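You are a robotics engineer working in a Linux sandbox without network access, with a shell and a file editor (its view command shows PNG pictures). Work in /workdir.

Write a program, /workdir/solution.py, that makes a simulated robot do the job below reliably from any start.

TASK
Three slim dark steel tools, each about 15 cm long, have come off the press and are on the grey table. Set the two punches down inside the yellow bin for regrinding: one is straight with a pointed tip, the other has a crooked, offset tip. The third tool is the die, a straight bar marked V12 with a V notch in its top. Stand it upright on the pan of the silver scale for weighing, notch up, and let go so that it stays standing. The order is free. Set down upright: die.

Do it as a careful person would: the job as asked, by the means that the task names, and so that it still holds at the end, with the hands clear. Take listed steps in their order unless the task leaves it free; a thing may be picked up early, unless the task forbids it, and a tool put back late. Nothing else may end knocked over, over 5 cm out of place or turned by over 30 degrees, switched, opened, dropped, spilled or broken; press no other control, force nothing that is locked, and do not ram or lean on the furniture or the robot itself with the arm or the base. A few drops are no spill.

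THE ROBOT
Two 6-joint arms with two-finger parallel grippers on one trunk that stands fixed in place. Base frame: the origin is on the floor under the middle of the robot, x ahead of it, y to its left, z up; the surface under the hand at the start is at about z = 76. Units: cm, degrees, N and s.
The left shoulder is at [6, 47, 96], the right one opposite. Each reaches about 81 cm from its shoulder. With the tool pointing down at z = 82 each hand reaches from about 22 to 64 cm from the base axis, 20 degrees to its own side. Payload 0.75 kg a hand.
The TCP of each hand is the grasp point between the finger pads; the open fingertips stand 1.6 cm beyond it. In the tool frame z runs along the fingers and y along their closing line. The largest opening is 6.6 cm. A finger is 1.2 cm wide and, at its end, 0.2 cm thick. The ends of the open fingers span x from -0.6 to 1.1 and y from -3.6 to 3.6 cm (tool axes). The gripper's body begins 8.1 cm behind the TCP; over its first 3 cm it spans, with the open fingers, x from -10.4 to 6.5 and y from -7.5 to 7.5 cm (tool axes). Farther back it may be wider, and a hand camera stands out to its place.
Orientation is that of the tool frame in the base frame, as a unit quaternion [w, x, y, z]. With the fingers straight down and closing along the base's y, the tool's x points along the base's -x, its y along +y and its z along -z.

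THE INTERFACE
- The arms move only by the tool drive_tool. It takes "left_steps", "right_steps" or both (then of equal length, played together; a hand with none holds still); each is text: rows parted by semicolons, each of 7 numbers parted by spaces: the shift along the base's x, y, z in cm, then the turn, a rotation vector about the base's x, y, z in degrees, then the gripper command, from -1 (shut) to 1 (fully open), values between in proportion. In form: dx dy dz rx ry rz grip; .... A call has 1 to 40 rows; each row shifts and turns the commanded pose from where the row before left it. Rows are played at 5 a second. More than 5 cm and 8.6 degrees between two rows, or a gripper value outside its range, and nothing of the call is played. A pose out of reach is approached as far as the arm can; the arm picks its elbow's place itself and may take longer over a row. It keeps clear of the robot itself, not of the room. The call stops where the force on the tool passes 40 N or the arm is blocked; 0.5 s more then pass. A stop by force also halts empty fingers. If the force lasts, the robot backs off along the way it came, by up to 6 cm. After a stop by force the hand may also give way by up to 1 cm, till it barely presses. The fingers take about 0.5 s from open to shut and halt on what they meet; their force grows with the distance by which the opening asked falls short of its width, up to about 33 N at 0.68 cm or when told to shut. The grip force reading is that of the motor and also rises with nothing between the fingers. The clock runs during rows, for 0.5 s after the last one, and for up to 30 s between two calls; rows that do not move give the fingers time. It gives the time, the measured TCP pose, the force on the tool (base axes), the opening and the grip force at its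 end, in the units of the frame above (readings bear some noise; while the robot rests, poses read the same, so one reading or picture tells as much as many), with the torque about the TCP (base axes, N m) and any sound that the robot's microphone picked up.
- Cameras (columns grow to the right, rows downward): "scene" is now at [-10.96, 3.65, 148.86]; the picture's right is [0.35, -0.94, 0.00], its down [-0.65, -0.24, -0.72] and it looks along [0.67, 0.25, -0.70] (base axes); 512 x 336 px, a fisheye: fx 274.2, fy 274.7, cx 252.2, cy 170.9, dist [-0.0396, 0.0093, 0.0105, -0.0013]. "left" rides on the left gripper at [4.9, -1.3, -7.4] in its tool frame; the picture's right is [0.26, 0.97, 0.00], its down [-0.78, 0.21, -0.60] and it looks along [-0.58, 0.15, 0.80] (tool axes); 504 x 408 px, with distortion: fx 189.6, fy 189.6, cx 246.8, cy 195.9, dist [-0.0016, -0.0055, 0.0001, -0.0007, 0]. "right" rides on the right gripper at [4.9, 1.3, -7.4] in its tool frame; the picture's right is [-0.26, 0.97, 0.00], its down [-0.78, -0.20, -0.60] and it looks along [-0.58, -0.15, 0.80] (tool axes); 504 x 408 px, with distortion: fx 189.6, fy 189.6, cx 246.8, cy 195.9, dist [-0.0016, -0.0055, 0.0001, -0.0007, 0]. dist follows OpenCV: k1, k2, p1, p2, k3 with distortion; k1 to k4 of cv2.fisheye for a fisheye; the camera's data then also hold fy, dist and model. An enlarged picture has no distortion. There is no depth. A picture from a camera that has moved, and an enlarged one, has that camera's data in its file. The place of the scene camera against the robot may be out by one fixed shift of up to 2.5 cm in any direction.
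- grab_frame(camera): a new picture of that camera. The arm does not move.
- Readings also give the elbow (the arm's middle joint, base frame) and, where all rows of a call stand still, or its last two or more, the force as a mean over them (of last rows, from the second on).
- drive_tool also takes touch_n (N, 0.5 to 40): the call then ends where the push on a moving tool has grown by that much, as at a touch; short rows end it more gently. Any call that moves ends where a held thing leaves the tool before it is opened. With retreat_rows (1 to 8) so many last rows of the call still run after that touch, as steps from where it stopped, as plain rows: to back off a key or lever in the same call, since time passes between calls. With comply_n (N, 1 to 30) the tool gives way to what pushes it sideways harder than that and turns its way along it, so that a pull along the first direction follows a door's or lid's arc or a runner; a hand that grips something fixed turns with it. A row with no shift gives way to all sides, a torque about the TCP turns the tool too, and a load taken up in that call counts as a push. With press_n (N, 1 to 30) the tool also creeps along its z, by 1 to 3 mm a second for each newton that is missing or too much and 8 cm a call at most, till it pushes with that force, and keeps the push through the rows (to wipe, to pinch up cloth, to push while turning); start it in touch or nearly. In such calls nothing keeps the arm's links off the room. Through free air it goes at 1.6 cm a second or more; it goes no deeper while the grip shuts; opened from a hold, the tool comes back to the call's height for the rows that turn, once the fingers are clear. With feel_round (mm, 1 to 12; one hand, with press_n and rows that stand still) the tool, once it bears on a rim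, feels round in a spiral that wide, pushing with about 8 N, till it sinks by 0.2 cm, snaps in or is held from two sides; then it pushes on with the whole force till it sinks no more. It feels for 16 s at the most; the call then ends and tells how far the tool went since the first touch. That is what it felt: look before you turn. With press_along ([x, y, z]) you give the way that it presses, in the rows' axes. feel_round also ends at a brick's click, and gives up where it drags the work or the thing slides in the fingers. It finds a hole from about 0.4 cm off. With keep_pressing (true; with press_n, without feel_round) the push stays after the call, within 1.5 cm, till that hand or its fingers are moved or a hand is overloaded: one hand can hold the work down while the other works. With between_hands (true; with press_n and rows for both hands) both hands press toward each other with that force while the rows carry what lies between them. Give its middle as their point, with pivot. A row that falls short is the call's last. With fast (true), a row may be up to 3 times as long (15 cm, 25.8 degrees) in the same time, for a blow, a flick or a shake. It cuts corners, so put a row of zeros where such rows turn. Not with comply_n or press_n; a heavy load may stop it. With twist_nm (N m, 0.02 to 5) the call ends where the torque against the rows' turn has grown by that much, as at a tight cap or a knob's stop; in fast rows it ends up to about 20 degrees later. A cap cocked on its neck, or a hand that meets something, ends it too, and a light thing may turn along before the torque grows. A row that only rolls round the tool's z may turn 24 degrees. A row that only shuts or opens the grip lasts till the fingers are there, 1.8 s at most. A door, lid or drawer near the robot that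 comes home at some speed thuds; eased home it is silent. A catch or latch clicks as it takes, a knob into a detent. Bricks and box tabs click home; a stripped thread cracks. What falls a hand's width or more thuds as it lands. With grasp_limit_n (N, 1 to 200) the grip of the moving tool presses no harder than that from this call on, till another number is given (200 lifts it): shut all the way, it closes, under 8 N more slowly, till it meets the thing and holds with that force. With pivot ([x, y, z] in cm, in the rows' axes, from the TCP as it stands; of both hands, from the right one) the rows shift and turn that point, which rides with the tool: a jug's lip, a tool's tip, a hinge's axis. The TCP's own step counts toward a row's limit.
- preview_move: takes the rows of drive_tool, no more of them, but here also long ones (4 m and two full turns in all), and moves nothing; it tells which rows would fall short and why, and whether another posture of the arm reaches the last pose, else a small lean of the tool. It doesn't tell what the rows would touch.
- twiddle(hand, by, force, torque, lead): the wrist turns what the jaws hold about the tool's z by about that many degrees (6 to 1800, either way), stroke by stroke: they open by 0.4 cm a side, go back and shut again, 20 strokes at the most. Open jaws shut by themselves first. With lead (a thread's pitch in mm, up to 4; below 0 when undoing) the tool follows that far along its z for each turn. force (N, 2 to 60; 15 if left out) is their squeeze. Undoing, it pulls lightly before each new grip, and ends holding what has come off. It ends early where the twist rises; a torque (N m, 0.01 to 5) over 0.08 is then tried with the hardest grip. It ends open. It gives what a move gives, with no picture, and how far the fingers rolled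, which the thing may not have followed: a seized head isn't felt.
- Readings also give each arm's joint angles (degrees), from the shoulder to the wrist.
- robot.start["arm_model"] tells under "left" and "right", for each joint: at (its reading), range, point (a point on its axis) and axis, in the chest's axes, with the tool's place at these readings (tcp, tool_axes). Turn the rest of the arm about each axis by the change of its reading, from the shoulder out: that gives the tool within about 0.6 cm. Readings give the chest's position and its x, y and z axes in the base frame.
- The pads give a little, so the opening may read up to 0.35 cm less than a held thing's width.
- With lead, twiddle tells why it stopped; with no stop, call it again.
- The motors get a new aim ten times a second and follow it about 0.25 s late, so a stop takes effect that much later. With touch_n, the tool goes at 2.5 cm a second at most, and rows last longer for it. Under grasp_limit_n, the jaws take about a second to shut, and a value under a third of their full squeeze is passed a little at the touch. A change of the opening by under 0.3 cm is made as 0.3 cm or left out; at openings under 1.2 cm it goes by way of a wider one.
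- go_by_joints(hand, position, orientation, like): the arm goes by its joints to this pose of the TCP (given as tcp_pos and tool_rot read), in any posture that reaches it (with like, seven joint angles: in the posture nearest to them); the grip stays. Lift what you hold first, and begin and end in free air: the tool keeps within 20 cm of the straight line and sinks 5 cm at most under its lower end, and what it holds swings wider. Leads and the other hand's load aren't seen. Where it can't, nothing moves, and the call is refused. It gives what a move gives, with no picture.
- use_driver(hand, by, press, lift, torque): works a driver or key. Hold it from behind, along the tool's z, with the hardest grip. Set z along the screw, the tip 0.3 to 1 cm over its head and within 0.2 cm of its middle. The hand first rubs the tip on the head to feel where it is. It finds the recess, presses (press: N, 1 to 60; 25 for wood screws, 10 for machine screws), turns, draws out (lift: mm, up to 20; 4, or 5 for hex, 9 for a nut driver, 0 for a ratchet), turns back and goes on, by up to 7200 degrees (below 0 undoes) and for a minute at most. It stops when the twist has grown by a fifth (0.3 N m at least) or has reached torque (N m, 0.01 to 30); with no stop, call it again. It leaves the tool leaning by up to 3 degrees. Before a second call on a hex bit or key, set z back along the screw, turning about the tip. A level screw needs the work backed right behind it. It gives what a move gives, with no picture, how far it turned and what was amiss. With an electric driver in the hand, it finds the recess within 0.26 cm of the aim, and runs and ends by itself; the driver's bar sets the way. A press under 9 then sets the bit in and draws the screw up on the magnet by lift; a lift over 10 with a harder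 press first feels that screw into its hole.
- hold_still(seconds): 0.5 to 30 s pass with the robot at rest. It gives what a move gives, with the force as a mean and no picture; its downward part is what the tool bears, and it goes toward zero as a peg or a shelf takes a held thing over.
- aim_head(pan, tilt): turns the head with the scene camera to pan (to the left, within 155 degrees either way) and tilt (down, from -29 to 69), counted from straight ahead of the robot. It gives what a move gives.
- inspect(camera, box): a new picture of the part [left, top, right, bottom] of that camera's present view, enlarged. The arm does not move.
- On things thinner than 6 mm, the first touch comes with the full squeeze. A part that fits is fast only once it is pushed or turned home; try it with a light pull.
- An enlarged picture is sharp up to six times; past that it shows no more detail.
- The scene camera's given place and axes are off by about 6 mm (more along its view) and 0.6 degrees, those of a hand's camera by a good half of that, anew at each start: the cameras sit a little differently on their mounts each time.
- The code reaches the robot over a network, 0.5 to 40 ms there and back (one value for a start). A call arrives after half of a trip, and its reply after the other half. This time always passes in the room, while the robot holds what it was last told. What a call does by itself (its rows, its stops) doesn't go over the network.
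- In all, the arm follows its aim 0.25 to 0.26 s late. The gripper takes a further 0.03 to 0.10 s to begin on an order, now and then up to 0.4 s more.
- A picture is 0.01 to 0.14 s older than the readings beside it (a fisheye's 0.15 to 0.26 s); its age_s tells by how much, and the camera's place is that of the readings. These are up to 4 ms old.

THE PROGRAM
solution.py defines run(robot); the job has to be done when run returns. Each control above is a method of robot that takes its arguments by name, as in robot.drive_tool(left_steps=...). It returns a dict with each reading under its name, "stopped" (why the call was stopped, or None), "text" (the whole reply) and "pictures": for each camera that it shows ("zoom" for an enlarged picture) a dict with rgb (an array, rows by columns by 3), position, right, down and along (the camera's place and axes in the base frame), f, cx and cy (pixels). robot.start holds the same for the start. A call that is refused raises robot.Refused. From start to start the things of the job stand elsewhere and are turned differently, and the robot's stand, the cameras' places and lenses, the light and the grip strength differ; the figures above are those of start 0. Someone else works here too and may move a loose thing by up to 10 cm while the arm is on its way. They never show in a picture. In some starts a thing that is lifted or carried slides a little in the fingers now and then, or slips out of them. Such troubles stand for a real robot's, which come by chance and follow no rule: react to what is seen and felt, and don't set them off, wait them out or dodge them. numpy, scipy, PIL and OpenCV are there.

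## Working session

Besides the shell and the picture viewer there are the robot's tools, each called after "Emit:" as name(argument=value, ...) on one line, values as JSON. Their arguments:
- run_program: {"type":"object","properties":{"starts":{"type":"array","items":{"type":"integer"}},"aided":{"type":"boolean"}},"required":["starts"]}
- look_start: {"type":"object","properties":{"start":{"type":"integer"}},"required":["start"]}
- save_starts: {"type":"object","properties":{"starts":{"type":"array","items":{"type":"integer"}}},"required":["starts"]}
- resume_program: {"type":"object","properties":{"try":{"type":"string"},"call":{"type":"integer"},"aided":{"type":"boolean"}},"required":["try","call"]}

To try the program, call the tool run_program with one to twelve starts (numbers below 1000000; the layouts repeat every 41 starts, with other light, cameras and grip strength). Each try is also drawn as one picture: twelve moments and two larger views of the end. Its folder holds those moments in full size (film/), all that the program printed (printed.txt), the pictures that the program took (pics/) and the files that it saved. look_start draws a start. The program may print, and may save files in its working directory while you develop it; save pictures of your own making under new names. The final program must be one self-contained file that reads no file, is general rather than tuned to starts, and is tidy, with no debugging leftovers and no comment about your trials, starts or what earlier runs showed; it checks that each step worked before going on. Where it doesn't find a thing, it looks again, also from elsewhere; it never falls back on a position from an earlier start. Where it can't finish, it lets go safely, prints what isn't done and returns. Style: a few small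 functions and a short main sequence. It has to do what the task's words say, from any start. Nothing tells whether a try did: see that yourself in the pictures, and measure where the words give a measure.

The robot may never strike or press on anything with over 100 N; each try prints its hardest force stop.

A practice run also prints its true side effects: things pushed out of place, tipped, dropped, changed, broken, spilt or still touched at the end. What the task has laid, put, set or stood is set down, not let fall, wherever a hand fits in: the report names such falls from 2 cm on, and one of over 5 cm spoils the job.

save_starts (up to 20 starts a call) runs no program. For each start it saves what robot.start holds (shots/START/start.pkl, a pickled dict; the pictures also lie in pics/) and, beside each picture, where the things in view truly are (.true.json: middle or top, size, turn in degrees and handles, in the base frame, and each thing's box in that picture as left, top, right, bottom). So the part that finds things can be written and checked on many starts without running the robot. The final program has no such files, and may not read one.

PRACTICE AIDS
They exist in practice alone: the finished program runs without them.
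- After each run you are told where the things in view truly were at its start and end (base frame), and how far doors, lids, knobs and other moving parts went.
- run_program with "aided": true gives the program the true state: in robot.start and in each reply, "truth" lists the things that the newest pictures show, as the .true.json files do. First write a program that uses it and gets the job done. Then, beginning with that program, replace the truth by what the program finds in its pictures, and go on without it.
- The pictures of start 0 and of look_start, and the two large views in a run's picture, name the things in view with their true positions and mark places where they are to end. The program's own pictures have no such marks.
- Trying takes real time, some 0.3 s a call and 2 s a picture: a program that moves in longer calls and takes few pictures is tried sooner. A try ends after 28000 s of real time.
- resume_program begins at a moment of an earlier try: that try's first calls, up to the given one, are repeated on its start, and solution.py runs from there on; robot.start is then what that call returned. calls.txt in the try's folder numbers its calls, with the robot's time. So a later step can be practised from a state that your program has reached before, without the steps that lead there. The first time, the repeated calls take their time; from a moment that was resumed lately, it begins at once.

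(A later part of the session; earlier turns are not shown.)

```bash
cd /workdir && wc -l src/*.py devwrap.py dev.py && cat mk.sh && cat src/p1_geometry.py src/p2_shapes.py src/p3_vision.py
```

```text
   60 src/p1_geometry.py
   66 src/p2_shapes.py
  172 src/p3_vision.py
  168 src/p4_arm.py
  177 src/p5_cell.py
  123 src/p6_plans.py
  146 src/p7_job.py
   74 devwrap.py
   26 dev.py
 1012 total
#!/bin/bash
# mk.sh exp.py : experiment on top of src p1..p3 ; mk.sh dev : whole program with logging ; mk.sh final
cd /workdir
case $1 in
 final) cat src/p*.py > solution.py;;
 dev) cat src/p*.py devwrap.py > solution.py;;
 *) cat src/p[123]*.py exp_common.py $1 devwrap.py > solution.py;;
esac
python3 -c "import ast;ast.parse(open('solution.py').read())"
import cv2
import numpy as np
from scipy.spatial import ConvexHull
from scipy.spatial.transform import Rotation

TABLE = 76.0
UP = np.array([0.0, 0.0, 1.0])


# ---------------------------------------------------------------- poses (4 x 4 matrices, cm and degrees)

def pose(at=(0, 0, 0), turn=(0, 0, 0)):
    """The pose at a place, turned by a rotation or a rotation vector. Stacks of either give a stack of poses."""
    matrix = (turn if isinstance(turn, Rotation) else Rotation.from_rotvec(turn, degrees=True)).as_matrix()
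    out = np.zeros(np.broadcast_shapes(np.shape(at)[:-1], matrix.shape[:-2]) + (4, 4))
    out[..., :3, :3], out[..., :3, 3], out[..., 3, 3] = matrix, at, 1
    return out


def turn_of(frame):
    return Rotation.from_matrix(frame[..., :3, :3])


def apply(frame, points):
    shift = frame[:3, 3] if frame.ndim == 2 else frame[:, None, :3, 3]
    return np.asarray(points) @ frame[..., :3, :3].swapaxes(-1, -2) + shift


def inverse(frame):
    return np.linalg.inv(frame)


def step_between(start, end):
    """Shift and rotation vector, in base axes, that take one pose to the other."""
    return np.r_[end[:3, 3] - start[:3, 3], (turn_of(end) * turn_of(start).inv()).as_rotvec(degrees=True)]


def stepped(frame, step):
    step = np.r_[step, np.zeros(6 - len(step))]
    return pose(frame[:3, 3] + step[:3], Rotation.from_rotvec(step[3:], degrees=True) * turn_of(frame))


def norm(vector):
    return np.linalg.norm(vector, axis=-1)


def unit(vector):
    return vector / np.maximum(norm(vector), 1e-9)[..., None]


def excess(value, limit):
    return np.maximum(value - limit, 0)


def bearing(vector):
    return np.degrees(np.arctan2(vector[..., 1], vector[..., 0]))


def box(xs, ys, zs):
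    return np.array([(x, y, z) for x in xs for y in ys for z in zs], float)


# ---------------------------------------------------------------- shapes

class Shape:
    """Flat faces with points along their edges. `look` is 'dark', 'bright' or 'yellow' against the table."""

    def __init__(self, faces, look, spacing):
        self.faces = [np.array(face, float) for face in faces]
        self.look = look
        self.normals = np.array([unit(np.cross(f, np.roll(f, -1, 0)).sum(0)) for f in self.faces])
        self.middles = np.array([face.mean(0) for face in self.faces])
        self.corners = np.unique(np.vstack(self.faces), axis=0)
        edges = {tuple(sorted((tuple(a), tuple(b)))) for f in self.faces for a, b in zip(f, np.roll(f, -1, 0))}
        points, tangents = [], []
        for a, b in np.array(sorted(edges)):
            count = round(norm(b - a) / spacing)
            points += [a + (b - a) * (i + 0.5) / count for i in range(count)]
            tangents += [unit(b - a)] * count
        self.points, self.tangents = np.array(points), np.array(tangents)


def prism(outline, low, high):
    """The faces of a counter-clockwise outline drawn out along z; the two caps come last."""
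    sides = [[(*a, low), (*b, low), (*b, high), (*a, high)] for a, b in zip(outline, outline[1:] + outline[:1])]
    return sides + [[(*p, low) for p in outline[::-1]], [(*p, high) for p in outline]]


def mirrored(half):
    return [(x, -y) for x, y in half] + [(x, y) for x, y in half[::-1] if y]


def rounded_rectangle(length, width, radius):
    return [(np.sign(np.cos(mid)) * (length / 2 - radius) + radius * np.cos(mid + arc),
             np.sign(np.sin(mid)) * (width / 2 - radius) + radius * np.sin(mid + arc))
            for mid in np.radians([45, 135, 225, 315]) for arc in np.radians([-45, -15, 15, 45])]


def bin_faces():
    """A stacking bin with its low front at +x; each wall is seen from both sides."""
    (x, y), cut = BIN_HALF, 0.35
    rim = [(x, y - 1.2), (x, y - cut), (x - cut, y), (cut - x, y), (-x, y - cut)]
    rim += [(a, -b) for a, b in rim[::-1]]
    foot = [(a - 0.2 * np.sign(a), b - 0.2 * np.sign(b), 0) for a, b in rim]
    faces = [[foot[i], foot[i + 1], (*rim[i + 1], BIN_HEIGHT), (*rim[i], BIN_HEIGHT)] for i in range(len(rim) - 1)]
    faces += [[foot[-1], foot[0], (*rim[0], BIN_FRONT), (*rim[-1], BIN_FRONT)], foot[::-1]]
    return faces + [face[::-1] for face in faces]


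BIN_HALF, BIN_HEIGHT, BIN_FRONT, BIN_FLOOR = np.array([11.75, 7.5]), 12.5, 6.5, 0.4
HALF_THICK, PAN_HEIGHT = 0.75, 1.8
# The tools' x runs from the tang to the tip or the notch, their z through the thickness.
STRAIGHT = Shape(prism(mirrored([(-7.8, 1), (-6.85, 1), (-6.85, .5), (-5, .5), (-5, 1.4), (-2.4, 1.4), (-2.05, 1.1),
                                 (5.4, 1.1), (7.8, 0)]), -HALF_THICK, HALF_THICK), 'dark', 0.5)
OFFSET = Shape(prism([(-7.5, -1.2), (-7.1, -1.2), (-7.1, -1), (-5.25, -1), (-5.25, -1.9), (-.25, -1.9), (1.95, .1),
                      (4.55, .1), (7, -.85), (7.5, -.55), (4.75, 1.9), (.55, 1.9), (0, .9), (-5.25, .9), (-5.25, 0),
                      (-7.1, 0), (-7.1, .2), (-7.5, .2)], -HALF_THICK, HALF_THICK), 'dark', 0.5)
DIE = Shape(prism(mirrored([(-7.5, .65), (-5.5, .65), (-5.5, 2), (-2.5, 2), (-1.5, 1.7), (7.5, 1.7), (7.5, .6),
                            (6.9, 0)]), -HALF_THICK, HALF_THICK), 'dark', 0.5)
SCALE = Shape(prism(rounded_rectangle(22, 17, 2.0), PAN_HEIGHT - 0.5, PAN_HEIGHT), 'bright', 0.7)
BIN = Shape(bin_faces(), 'yellow', 1.0)

FLAT = pose([0, 0, HALF_THICK])
FLIPPED = FLAT @ pose(turn=[180, 0, 0])
UPRIGHT = pose([0, 0, 7.5], [0, -90, 0])
ON_EDGE = pose([0, 0, 1.85], [90, 0, 0])


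# ---------------------------------------------------------------- fitting shapes to pictures

HIDDEN = 9


class Body:
    """A pose that a fit may move away from where it is expected, within `doubt` (cm and degrees, base axes)."""

    def __init__(self, expected, doubt, shape=None):
        self.pose, self.expected, self.doubt, self.shape = expected, expected, doubt, shape


class View:
    """An enlarged picture, taken by a camera that rides on the body `carrier`."""

    def __init__(self, picture, carrier, carrier_as_read):
        self.f, self.centre = picture['f'], np.array([picture['cx'], picture['cy']])
        self.carrier, self.mount = carrier, inverse(carrier_as_read) @ camera_pose(picture)
        self.rgb = picture['rgb'].astype(np.float32)
        self.hidden = np.zeros(self.rgb.shape[:2], np.uint8)
        self.slopes = {}

    @property
    def camera(self):
        return self.carrier.pose @ self.mount

    def pixels(self, points):
        local = apply(inverse(self.camera), points)
        return local[..., :2] / np.maximum(local[..., 2:], 0.5) * self.f + self.centre

    def paint(self, canvas, points, value):
        corners = np.clip(self.pixels(points), -2e4, 2e4)
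        cv2.fillPoly(canvas, [np.int32(corners * 16)], value, shift=4)

    def slope(self, look, blur):
        """The gradient of the picture as that look shows in it, in contrast per blur length."""
        if (look, blur) not in self.slopes:
            red, green, blue = np.moveaxis(self.rgb, -1, 0)
            if look == 'yellow':
                image = np.clip(np.log((np.minimum(red, green * 1.2) + 12) / (blue + 12)), 0.15, 0.75)
            else:
                image = np.log((red + green + blue) / 3 + 15)
            image = cv2.GaussianBlur(image, (0, 0), blur)
            self.slopes[look, blur] = np.dstack(np.gradient(image)[::-1]) * np.float32(2.5 * blur)
        return self.slopes[look, blur]


def camera_pose(picture):
    axes = np.transpose([picture['right'], picture['down'], picture['along']])
    return pose(picture['position'], Rotation.from_matrix(axes))


def sample(image, pixels, outside=0, mode=cv2.INTER_LINEAR):
    return cv2.remap(image, np.float32(pixels), None, mode, borderValue=outside)


def visible_edges(view, shape, frame, masked=True):
    """Edge points that the view shows: places, picture normals toward the brighter side, and if that side is known."""
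    eye = apply(inverse(frame), view.camera[:3, 3])
    facing = np.flatnonzero(((eye - shape.middles) * shape.normals).sum(1) > 0)
    tones = np.zeros(view.hidden.shape, np.int16)
    for i in sorted(facing, key=lambda i: (len(shape.faces[i]) > 4, -norm(eye - shape.middles[i]))):
        shiny = frame[2, :3] @ shape.normals[i] > 0.6
        view.paint(tones, apply(frame, shape.faces[i]), 2 if shape.look != 'dark' else 1 if shiny else -2)
    if masked:
        tones[view.hidden > 0] = HIDDEN
    points = apply(frame, shape.points)
    pixels = view.pixels(points)
    along = unit(view.pixels(points + 0.05 * shape.tangents @ frame[:3, :3].T) - pixels)
    normals = along[:, ::-1] * (1, -1)
    sides = pixels[:, None] + normals[:, None] * [[1.5], [-1.5]]
    ahead, behind = sample(tones, sides, HIDDEN, cv2.INTER_NEAREST).T
    seen = (ahead != behind) & (ahead != HIDDEN) & (behind != HIDDEN) & (apply(inverse(view.camera), points)[:, 2] > 2)
    return points[seen], (normals * np.sign(ahead - behind)[:, None])[seen], (abs(ahead - behind) > 1)[seen]


def edge_offsets(view, body, reach):
    """For each visible edge point, how many pixels away the picture has that edge, and how clearly."""
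    points, normals, signed = visible_edges(view, body.shape, body.pose)
    if not len(points):
        return points, normals, np.zeros(0), np.zeros(0)
    span = np.linspace(-1, 1, 21)
    probes = view.pixels(points)[:, None] + normals[:, None] * (span * reach)[:, None]
    blur = 1.2 if reach < 8 else 2.0
    contrast = (sample(view.slope(body.shape.look, blur), probes) * normals[:, None]).sum(-1)
    contrast = np.where(signed[:, None], np.maximum(contrast, 0), abs(contrast))
    contrast[sample(view.hidden, probes, 1, cv2.INTER_NEAREST) > 0] = 0
    best = np.clip(np.argmax(np.sqrt(contrast) * (1 - 0.5 * span ** 2), 1), 1, len(span) - 2)
    rows = np.arange(len(best))
    before, peak, after = (contrast[rows, best + i] for i in (-1, 0, 1))
    between = np.clip((after - before) / np.maximum(2 * (2 * peak - before - after), 1e-6), -1, 1)
    return points, normals, (span[best] + 0.1 * between) * reach, peak ** 2 / (peak ** 2 + 0.08 ** 2)


def fit(sights, reach=16.0):
    """Moves things and cameras till the edges of each (view, thing) pair lie on those in the picture."""
    bodies = list(dict.fromkeys(body for view, thing in sights for body in (view.carrier, thing)))
    inverse_doubt = 1 / np.concatenate([body.doubt for body in bodies])
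    for reach in np.r_[np.geomspace(reach, 3, 9), 3, 3]:
        normal = np.diag(inverse_doubt ** 2)
        wish = np.concatenate([step_between(body.pose, body.expected) for body in bodies]) * inverse_doubt ** 2
        for view, thing in sights:
            points, normals, offsets, clarity = edge_offsets(view, thing, reach)
            local = apply(inverse(view.camera), points)
            pull = np.c_[normals, -(normals * local[:, :2]).sum(1) / local[:, 2]] * view.f / local[:, 2:]
            pull = pull @ view.camera[:3, :3].T
            rows = np.zeros((len(points), len(wish)))
            for body, sign in ((thing, 1), (view.carrier, -1)):
                first = 6 * bodies.index(body)
                rows[:, first:first + 6] = sign * np.c_[pull, np.radians(np.cross(points - body.pose[:3, 3], pull))]
            weights = clarity / (1 + (offsets / (0.3 * reach)) ** 2) / (0.5 * reach) ** 2
            normal += rows.T @ (rows * weights[:, None])
            wish += rows.T @ (weights * offsets)
        damping = np.tile([1, 1, 1, 0.05, 0.05, 0.05], len(bodies)) * 0.3
        for body, step in zip(bodies, np.linalg.solve(normal + np.diag(damping), wish).reshape(-1, 6)):
            body.pose = stepped(body.pose, step)


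def match(sights):
    """The share of the visible edges that the pictures confirm; a few edge points count for little."""
    confirmed, total = 0, 15
    for view, thing in sights:
        points, _, offsets, clarity = edge_offsets(view, thing, 4.0)
        slack = 1 + 0.06 * view.f / norm(points - view.camera[:3, 3])
        confirmed, total = confirmed + (clarity / (1 + (offsets / slack) ** 4)).sum(), total + len(points)
    return confirmed / total


def best_fit(thing, trials, reach, support=()):
    """Fits the thing from each (guess, views), with the sights in `support`; keeps the first or a clearly better one."""
    bodies = list({view.carrier for _, views in trials for view in views} | {other for _, other in support} | {thing})
    before, outcomes = [body.pose for body in bodies], []
    for guess, views in trials:
        for body, frame in zip(bodies, before):
            body.pose = frame
        thing.pose = thing.expected = guess
        sights = [(view, thing) for view in views]
        fit(sights + list(support), reach)
        outcomes.append((match(sights), [body.pose for body in bodies]))
    score, after = max(outcomes, key=lambda outcome: outcome[0] + 0.03 * (outcome is outcomes[0]))
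    for body, frame in zip(bodies, after):
        body.pose = frame
    return score


def search(view, shape, starts, half, cell, count=3):
    """Slides each start pose over the table by up to `half`; gives the poses whose edges the picture shows best."""
    axis = np.arange(-half, half + cell / 2, cell)
    shifts = np.stack(np.broadcast_arrays(axis[:, None], axis[None], 0), -1).reshape(-1, 3)
    to_camera = inverse(view.camera)
    local_shifts = np.float32(shifts @ to_camera[:3, :3].T)
    blur = round(max(1.2, 0.4 * cell * view.f / norm(starts[0][:3, 3] - view.camera[:3, 3])), 1)
    slope = view.slope(shape.look, blur) * (view.hidden == 0)[..., None]
    slope = slope / (norm(slope)[..., None] + np.float32(0.1))
    scores = np.zeros((len(starts), len(shifts)))
    for score, start in zip(scores, starts):
        points, normals, signed = visible_edges(view, shape, start, masked=False)
        if len(points) > 15:
            keep = slice(None, None, 1 + len(points) // 80)
            local = np.float32(apply(to_camera, points[keep]))[:, None] + local_shifts
            pixels = local[..., :2] / np.maximum(local[..., 2:], 0.5) * view.f + np.float32(view.centre)
            agreement = np.einsum('psk,pk->ps', sample(slope, pixels), np.float32(normals[keep]))
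            score[:] = np.where(signed[keep, None], agreement, abs(agreement)).mean(0)
    found = []
    for _ in range(count):
        start, shift = np.unravel_index(scores.argmax(), scores.shape)
        found.append(stepped(starts[start], shifts[shift]))
        alike = [norm(step_between(other, starts[start])[3:]) < 25 for other in starts]
        scores[np.ix_(alike, norm(shifts - shifts[shift]) < 2.5)] = -1
    return found
```

```bash
cd /workdir && cat src/p4_arm.py src/p5_cell.py
```

```text
# ---------------------------------------------------------------- the arms

DOWN = pose(turn=[0, 180, 0])
ARM_LENGTH, EASY_REACH, HAND_LENGTH, WIDE_OPEN = 60.6, 55.5, 20.0, 6.6
TRAVEL_HEIGHT = TABLE + 25
FINGER = np.array([(x, y, z) for x, thickness, z in [(-.6, .3, 1.6), (1.1, .3, 1.6), (2.9, 2.2, -3.2), (2.9, 2.2, -4.5),
                                                     (-2.3, 2.4, -5), (2.2, 3, -8.1), (-2.3, 3, -8.1)]
                   for y in (0, thickness)])
PAD = np.array([0.25, 0, 0.7])


class Trouble(Exception):
    """A step did not work; the job goes on with a new look."""


def tool_pose(at, heading, pitch=0.0, roll=0.0):
    """Fingers down with the camera looking toward `heading`, then pointed that way by `pitch` and rolled."""
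    angles = np.stack(np.broadcast_arrays(heading, np.negative(pitch), roll), -1)
    return pose(at, Rotation.from_euler('ZYX', angles, degrees=True)) @ DOWN


def swung(held, angle):
    """A held thing's pose in the tool frame, once it has turned between the pads."""
    return pose(PAD, np.multiply.outer(angle, [0, 1, 0])) @ pose(-PAD) @ held


class Arm:
    """One arm. `pose` is where its tool truly is: the reading, put right by what the cameras last showed."""

    doubt = (0.6, 0.6, 0.6, 2.0, 2.0, 2.0)

    def __init__(self, robot, side):
        self.robot, self.side, self.sign = robot, side, 1 if side == 'left' else -1
        self.shoulder = np.add(robot.start['chest position'], robot.start['arm_model'][side]['point'][1])
        self.reply, self.error = robot.start, np.eye(4)
        self.opening, self.load, self.picture = WIDE_OPEN, None, None
        self.expected = self.read

    @property
    def read(self):
        return pose(self.reply[self.side + '_tcp_pos'],
                    Rotation.from_quat(np.roll(self.reply[self.side + '_tool_rot'], -1)))

    @property
    def pose(self):
        return self.read @ self.error

    @pose.setter
    def pose(self, frame):
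        self.error = inverse(self.read) @ frame

    @property
    def width(self):
        return self.reply[self.side + '_grip_width']

    @property
    def held(self):
        return inverse(self.pose) @ self.load.pose

    def hand_parts(self, width):
        """The hand as convex parts in the tool frame: two fingers, rail, body and the two camera housings."""
        finger = FINGER + (0, width / 2, 0)
        return [finger, finger * (1, -1, 1), box((-2.6, 2.6), (-7.5, 7.5), (-10.6, -8.1)),
                box((-3, 3), (-3, 3), (-23, -10)), box((3.9, 6.3), (0, -2.5 * self.sign), (-9, -6.5)),
                box((-10.4, -5.5), (-2.3, 2.3), (-14, -9.3))]

    def parts(self):
        """Hand and links as convex parts in the base frame."""
        joint = box(*[(-3.5, 3.5)] * 3)
        shoulder, elbow, wrist = self.shoulder, self.reply[self.side + '_elbow'], self.wrist(self.pose) + self.shoulder
        links = [np.vstack([joint + a, joint + b]) for a, b in ((shoulder, elbow), (elbow, wrist))]
        return [apply(self.pose, part) for part in self.hand_parts(self.width)] + links

    def wrist(self, tools):
        return tools[..., :3, 3] - HAND_LENGTH * tools[..., :3, 2] - self.shoulder

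    def strain(self, tools):
        """How near a tool pose comes to the arm's full stretch, its joint limits or a straight wrist."""
        wrist = self.wrist(tools)
        distance = norm(wrist)
        steep = np.arccos(wrist[..., 2] / distance) + np.arccos(np.minimum(distance / ARM_LENGTH, 1))
        forearm = Rotation.from_euler('ZY', np.stack([bearing(wrist), np.degrees(steep)], -1), degrees=True)
        roll, bend, spin = abs((forearm.inv() * turn_of(tools)).as_euler('ZYZ', degrees=True)).T
        return (excess(distance, EASY_REACH) ** 2 / 2 + excess(22, distance) + excess(30, bend) ** 2 / 100
                + (excess(bend, 115) + excess(roll, 120) + excess(spin, 160)) / 4)

    def within_reach(self, tool, reach=EASY_REACH):
        """The pose, leaned away from the shoulder as far as needed to keep the elbow bent."""
        axis = unit(np.cross(tool[:3, 3] - self.shoulder, UP))
        leaned = pose(tool[:3, 3], Rotation.from_rotvec(np.outer(np.arange(0, 60, 0.25), axis), degrees=True)
                      * turn_of(tool))
        return leaned[np.argmin(excess(norm(self.wrist(leaned)), reach + 1e-6))]

    def polar(self, tool):
        """Bearing and distance from the shoulder, height, and the tool's heading off that bearing, pitch and roll."""
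        out = tool[:3, 3] - self.shoulder
        heading, dip, roll = turn_of(tool @ DOWN).as_euler('ZYX', degrees=True)
        return np.array([bearing(out), norm(out[:2]), tool[2, 3], (heading - bearing(out) + 180) % 360 - 180, -dip, roll])

    def from_polar(self, azimuth, distance, height, spin, pitch, roll):
        at = apply(pose([*self.shoulder[:2], height], azimuth * UP), [distance, 0, 0])
        return tool_pose(at, azimuth + spin, pitch, roll)

    def drive(self, steps):
        """Plays the steps and tells if they all ran; a held thing rides along."""
        grip = 2 * self.opening / WIDE_OPEN - 1
        held = self.held if self.load else None
        for first in range(0, len(steps), 40):
            rows = ';'.join(' '.join(f'{value:.4f}' for value in (*step, grip)) for step in steps[first:first + 40])
            try:
                self.reply = self.robot.drive_tool(**{self.side + '_steps': rows})
            except self.robot.Refused as refusal:
                raise Trouble(f'a move was refused: {refusal}') from refusal
            self.picture = None
            if self.load:
                self.load.pose = self.pose @ held
                if self.width < HALF_THICK:
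                    lost, self.load = self.load, None
                    raise Trouble(f'the {lost.name} left the fingers')
            if self.reply['stopped']:
                return False
        return True

    def follow(self, path, speed):
        """Moves through the tool poses at `speed` cm a row. Steps count from the reading, so sag stays made up for."""
        steps = []
        for start, end in zip([self.pose, *path], path):
            step = step_between(start, end)
            count = int(max(norm(step[:3]) / speed, norm(step[3:]) / min(3 * speed, 8))) + 1
            steps += [step / count] * count
        return self.drive(steps)

    def settle(self, target, slack=0.25, tries=4):
        """Takes up what the soft joints lag behind."""
        for _ in range(tries):
            miss = step_between(self.pose, target)
            if norm(miss[:3]) < slack and norm(miss[3:]) < 4 * slack:
                break
            self.follow([stepped(self.pose, 0.8 * miss)], 0.5)

    def sweep(self, stops, speed):
        """Moves through the polar stops, round the shoulder."""
        reach = max(EASY_REACH, norm(self.wrist(self.from_polar(*stops[-1]))))
        path = []
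        for start, end in zip([self.polar(self.pose), *stops], stops):
            change = abs(end - start)
            count = int(1.2 * max(norm(change[:3]) / speed, (change[0] + norm(change[3:])) / min(3 * speed, 8))) + 1
            path += [self.within_reach(self.from_polar(*at), reach) for at in np.linspace(start, end, count + 1)[1:]]
        return self.follow(path, 1.3 * speed)

    def travel(self, target, height=TRAVEL_HEIGHT):
        """Up, across and down to the target. Friction alone can stop a move, so a stopped one is tried again."""
        for speed in np.array([1, 0.5, 0.3]) * (2 if self.load else 3.5):
            start, end = self.polar(self.pose), self.polar(target)
            near = norm(step_between(self.pose, target)[:2]) < 3 and abs(end - start)[3:].max() < 20
            over = [] if near else [np.r_[stop[:2], max(stop[2], height), stop[3:]] for stop in (start, end)]
            if self.sweep([*over, end], speed):
                return
        raise Trouble(f'the {self.side} arm was stopped on its way')

    def grip(self, opening):
        self.opening, self.load = opening, None
        self.drive(np.zeros((3, 6)))

    def park(self):
        self.travel(self.from_polar(0, 26, TABLE + 30, 0, 0, 0))


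# ---------------------------------------------------------------- finding things

RESTING = (2, 2, 0.01, 0.01, 0.01, 6)
LOOSE = (1.5, 1.5, 1.5, 8, 8, 8)
SEEN = 0.55
TILES = [(x, y, TABLE) for x in (34, 58) for y in (-36, -12, 12, 36)]


class Thing(Body):
    """`stances` are the ways it can rest; `holds` are points between parallel flanks, in its own frame."""

    def __init__(self, name, shape, stances, holds=()):
        super().__init__(None, RESTING, shape)
        self.name, self.stances, self.holds = name, stances, np.array(holds, float)

    @property
    def corners(self):
        return apply(self.pose, self.shape.corners)

    @property
    def middle(self):
        return apply(self.pose, self.shape.corners.mean(0))

    @property
    def stands(self):
        return self.pose is not None and self.pose[2, 0] > 0.9


def spun(frame):
    """The pose at each heading about the vertical."""
    return [stepped(frame, [0, 0, 0, 0, 0, yaw]) for yaw in range(0, 360, 10)]


class Cell:
    """The robot, its cameras and what they have shown."""

    def __init__(self, robot):
        self.robot = robot
        self.arms = self.left, self.right = Arm(robot, 'left'), Arm(robot, 'right')
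        self.bin, self.scale = Thing('bin', BIN, [np.eye(4)]), Thing('scale', SCALE, [np.eye(4)])
        self.die = Thing('die', DIE, [UPRIGHT, FLAT, ON_EDGE], [(5, 0, 0)])
        self.punches = [Thing('straight punch', STRAIGHT, [FLAT], [(3.2, 0, 0), (-3.7, 0, 0)]),
                        Thing('offset punch', OFFSET, [FLAT, FLIPPED], [(3.3, 1, 0), (-3.7, -0.5, 0)])]
        robot.aim_head(pan=0, tilt=46)
        self.fisheye = robot.grab_frame(camera='scene')['pictures']['scene']
        self.head = Body(camera_pose(self.fisheye), (1.2, 1.2, 1.2, 0.5, 0.5, 0.5))

    def other(self, arm):
        return self.left if arm is self.right else self.right

    def others(self, thing):
        """The other things whose places are known."""
        everything = self.bin, self.scale, self.die, *self.punches
        return [other for other in everything if other is not thing and other.pose is not None]

    def zoom(self, points):
        """An enlarged scene picture that holds the points."""
        lens = self.fisheye
        matrix = np.array([[lens['f'], 0, lens['cx']], [0, lens['fy'], lens['cy']], [0, 0, 1]])
        pixels = cv2.fisheye.projectPoints(apply(inverse(self.head.pose), points)[None], np.zeros(3), np.zeros(3),
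                                           matrix, np.array(lens['dist'], float))[0][0]
        half = np.clip(np.ptp(pixels, axis=0).max() / 2 + 10, 43, 160)
        middle = np.clip((pixels.min(0) + pixels.max(0)) / 2, half, np.array(lens['rgb'].shape[1::-1]) - half)
        frame = [int(value) for value in (*(middle - half), *(middle + half))]
        return self.robot.inspect(camera='scene', box=frame)['pictures']['zoom']

    def scene_view(self, thing, picture=None):
        picture = picture or self.zoom(thing.corners)
        self.head.expected = pose(self.head.pose[:3, 3], turn_of(camera_pose(self.fisheye)))
        view = View(picture, self.head, camera_pose(self.fisheye))
        return self.masked(view, thing, self.left.parts() + self.right.parts())

    def hand_view(self, thing, arm):
        if arm.picture is None:
            height, width = self.robot.start['pictures'][arm.side]['rgb'].shape[:2]
            arm.picture = self.robot.inspect(camera=arm.side, box=[0, 0, width, height])['pictures']['zoom']
            arm.expected = pose(arm.read[:3, 3], turn_of(arm.pose))
        return self.masked(View(arm.picture, arm, arm.read), thing, arm.parts()[:3] + self.other(arm).parts())

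    def masked(self, view, thing, parts):
        """Marks where those parts of the robot, and things in front, hide the thing."""
        eye = view.camera[:3, 3]
        for part in parts:
            if (apply(inverse(view.camera), part)[:, 2] > 1).any():
                outline = cv2.convexHull(np.float32(view.pixels(part)), returnPoints=False).ravel()
                view.paint(view.hidden, part[outline], 1)
        for other in self.others(thing) if thing.pose is not None else []:
            near, far = apply(inverse(other.pose), [eye, thing.middle])[:, None] - other.shape.middles
            between = (near * other.shape.normals).sum(1) * (far * other.shape.normals).sum(1) < 0
            for face, hides in zip(other.shape.faces, between):
                if hides or (len(other.holds) and not len(thing.holds)):
                    view.paint(view.hidden, apply(other.pose, face), 1)
        view.hidden = cv2.dilate(view.hidden, cv2.getStructuringElement(cv2.MORPH_ELLIPSE, (11, 11)))
        return view

    def orient(self, *arms):
        """Finds bin and scale anew, and by them how the cameras truly stand; gives the sights that show this."""
        sights = []
        for landmark in (self.bin, self.scale):
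            view = self.scene_view(landmark)
            if best_fit(landmark, [(landmark.pose, [view])], 8) < SEEN:
                known = landmark.pose
                view = self.scene_view(landmark, self.zoom(landmark.middle + box((-22, 22), (-22, 22), (0,))))
                guesses = search(view, landmark.shape, spun(known), 12, 1.0)
                if best_fit(landmark, [(guess, [view]) for guess in guesses], 12) < SEEN:
                    landmark.pose = landmark.expected = known
            sights += [(view, landmark)]
        for landmark in (self.bin, self.scale):
            sights += [(self.hand_view(landmark, arm), landmark) for arm in arms]
        fit([sight for sight in sights if sight[1] is self.bin or sight[0].carrier is self.head], 28)
        fit(sights, 10)
        return sights

    def search_for(self, thing, places):
        """Searches round each (view, place) for the thing in any of its stances; tells if it is there."""
        thing.doubt, trials = RESTING, []
        for view, place in places:
            starts = [start for stance in thing.stances for start in spun(pose(place) @ stance)]
            cell = 0.6 if len(thing.holds) else 1.0
            trials += [(guess, [view]) for guess in search(view, thing.shape, starts, 13, cell)]
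        if best_fit(thing, trials, 10) < SEEN:
            thing.pose = None
        return thing.pose is not None

    def find(self, *things):
        """Looks the table over with the scene camera; what that misses is sought with the hands' cameras."""
        pictures = [self.zoom(place + box((-19, 19), (-19, 19), (0, 6))) for place in TILES]
        for thing in things:
            thing.pose = None
            if not self.search_for(thing, [(self.scene_view(thing, p), at) for p, at in zip(pictures, TILES)]):
                self.scout(thing)

    def scout(self, thing):
        for place in TILES:
            arm = self.left if place[1] > 0 else self.right
            azimuth, distance, *_ = arm.polar(pose(place))
            arm.travel(arm.within_reach(arm.from_polar(azimuth, max(distance - 12, 26), TRAVEL_HEIGHT, 0, 10, 0)))
            found = self.search_for(thing, [(self.hand_view(thing, arm), place)])
            arm.park()
            if found:
                return
        raise Trouble(f'the {thing.name} is nowhere to be seen')

    def look_at(self, thing, arm):
        """Measures a resting thing with the hand's camera, also if it has been moved; tells if it was seen."""
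        support, known = self.orient(arm), thing.pose
        view = self.hand_view(thing, arm)
        guesses = [known, *search(view, thing.shape, spun(known), 11, 0.4)]
        if best_fit(thing, [(guess, [view]) for guess in guesses], 10, support) < SEEN:
            thing.pose = known
            return False
        return True

    def look_at_load(self, arm, *helpers):
        """Measures how the held thing sits; it may have slid or swung between the fingers."""
        thing, held = arm.load, arm.held
        support = self.orient(arm, *helpers)
        thing.pose, thing.doubt = arm.pose @ held, LOOSE
        views = [self.scene_view(thing)] + [self.hand_view(thing, each) for each in (arm, *helpers)]
        swings = [arm.pose @ swung(held, angle) for angle in sorted(range(-60, 61, 12), key=abs)]
        slides = [thing.pose @ pose([shift, 0, 0]) for shift in (-2.4, -1.2, 1.2, 2.4)]
        score = best_fit(thing, [(guess, views) for guess in swings + slides], 16)
        fit([(view, thing) for view in views] + support, 6)
        return score

    def look_in_bin(self, punch, arm):
        """Tells if the punch is seen lying in the bin."""
        support = self.orient(arm)
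        floor = np.r_[self.bin.pose[:2, 3], TABLE + BIN_FLOOR]
        punch.pose, punch.doubt = pose(floor) @ FLAT, (2, 2, 0.5, 8, 8, 8)
        views = [self.hand_view(punch, arm), self.scene_view(punch, self.zoom(self.bin.corners))]
        starts = [start for stance in punch.stances for start in spun(pose(floor) @ stance)]
        guesses = [guess for view in views for guess in search(view, punch.shape, starts, 8, 0.5)]
        score = best_fit(punch, [(guess, views) for guess in guesses], 10, support)
        return score > 0.8 * SEEN and (abs(apply(inverse(self.bin.pose), punch.middle)[:2]) < BIN_HALF).all()
```

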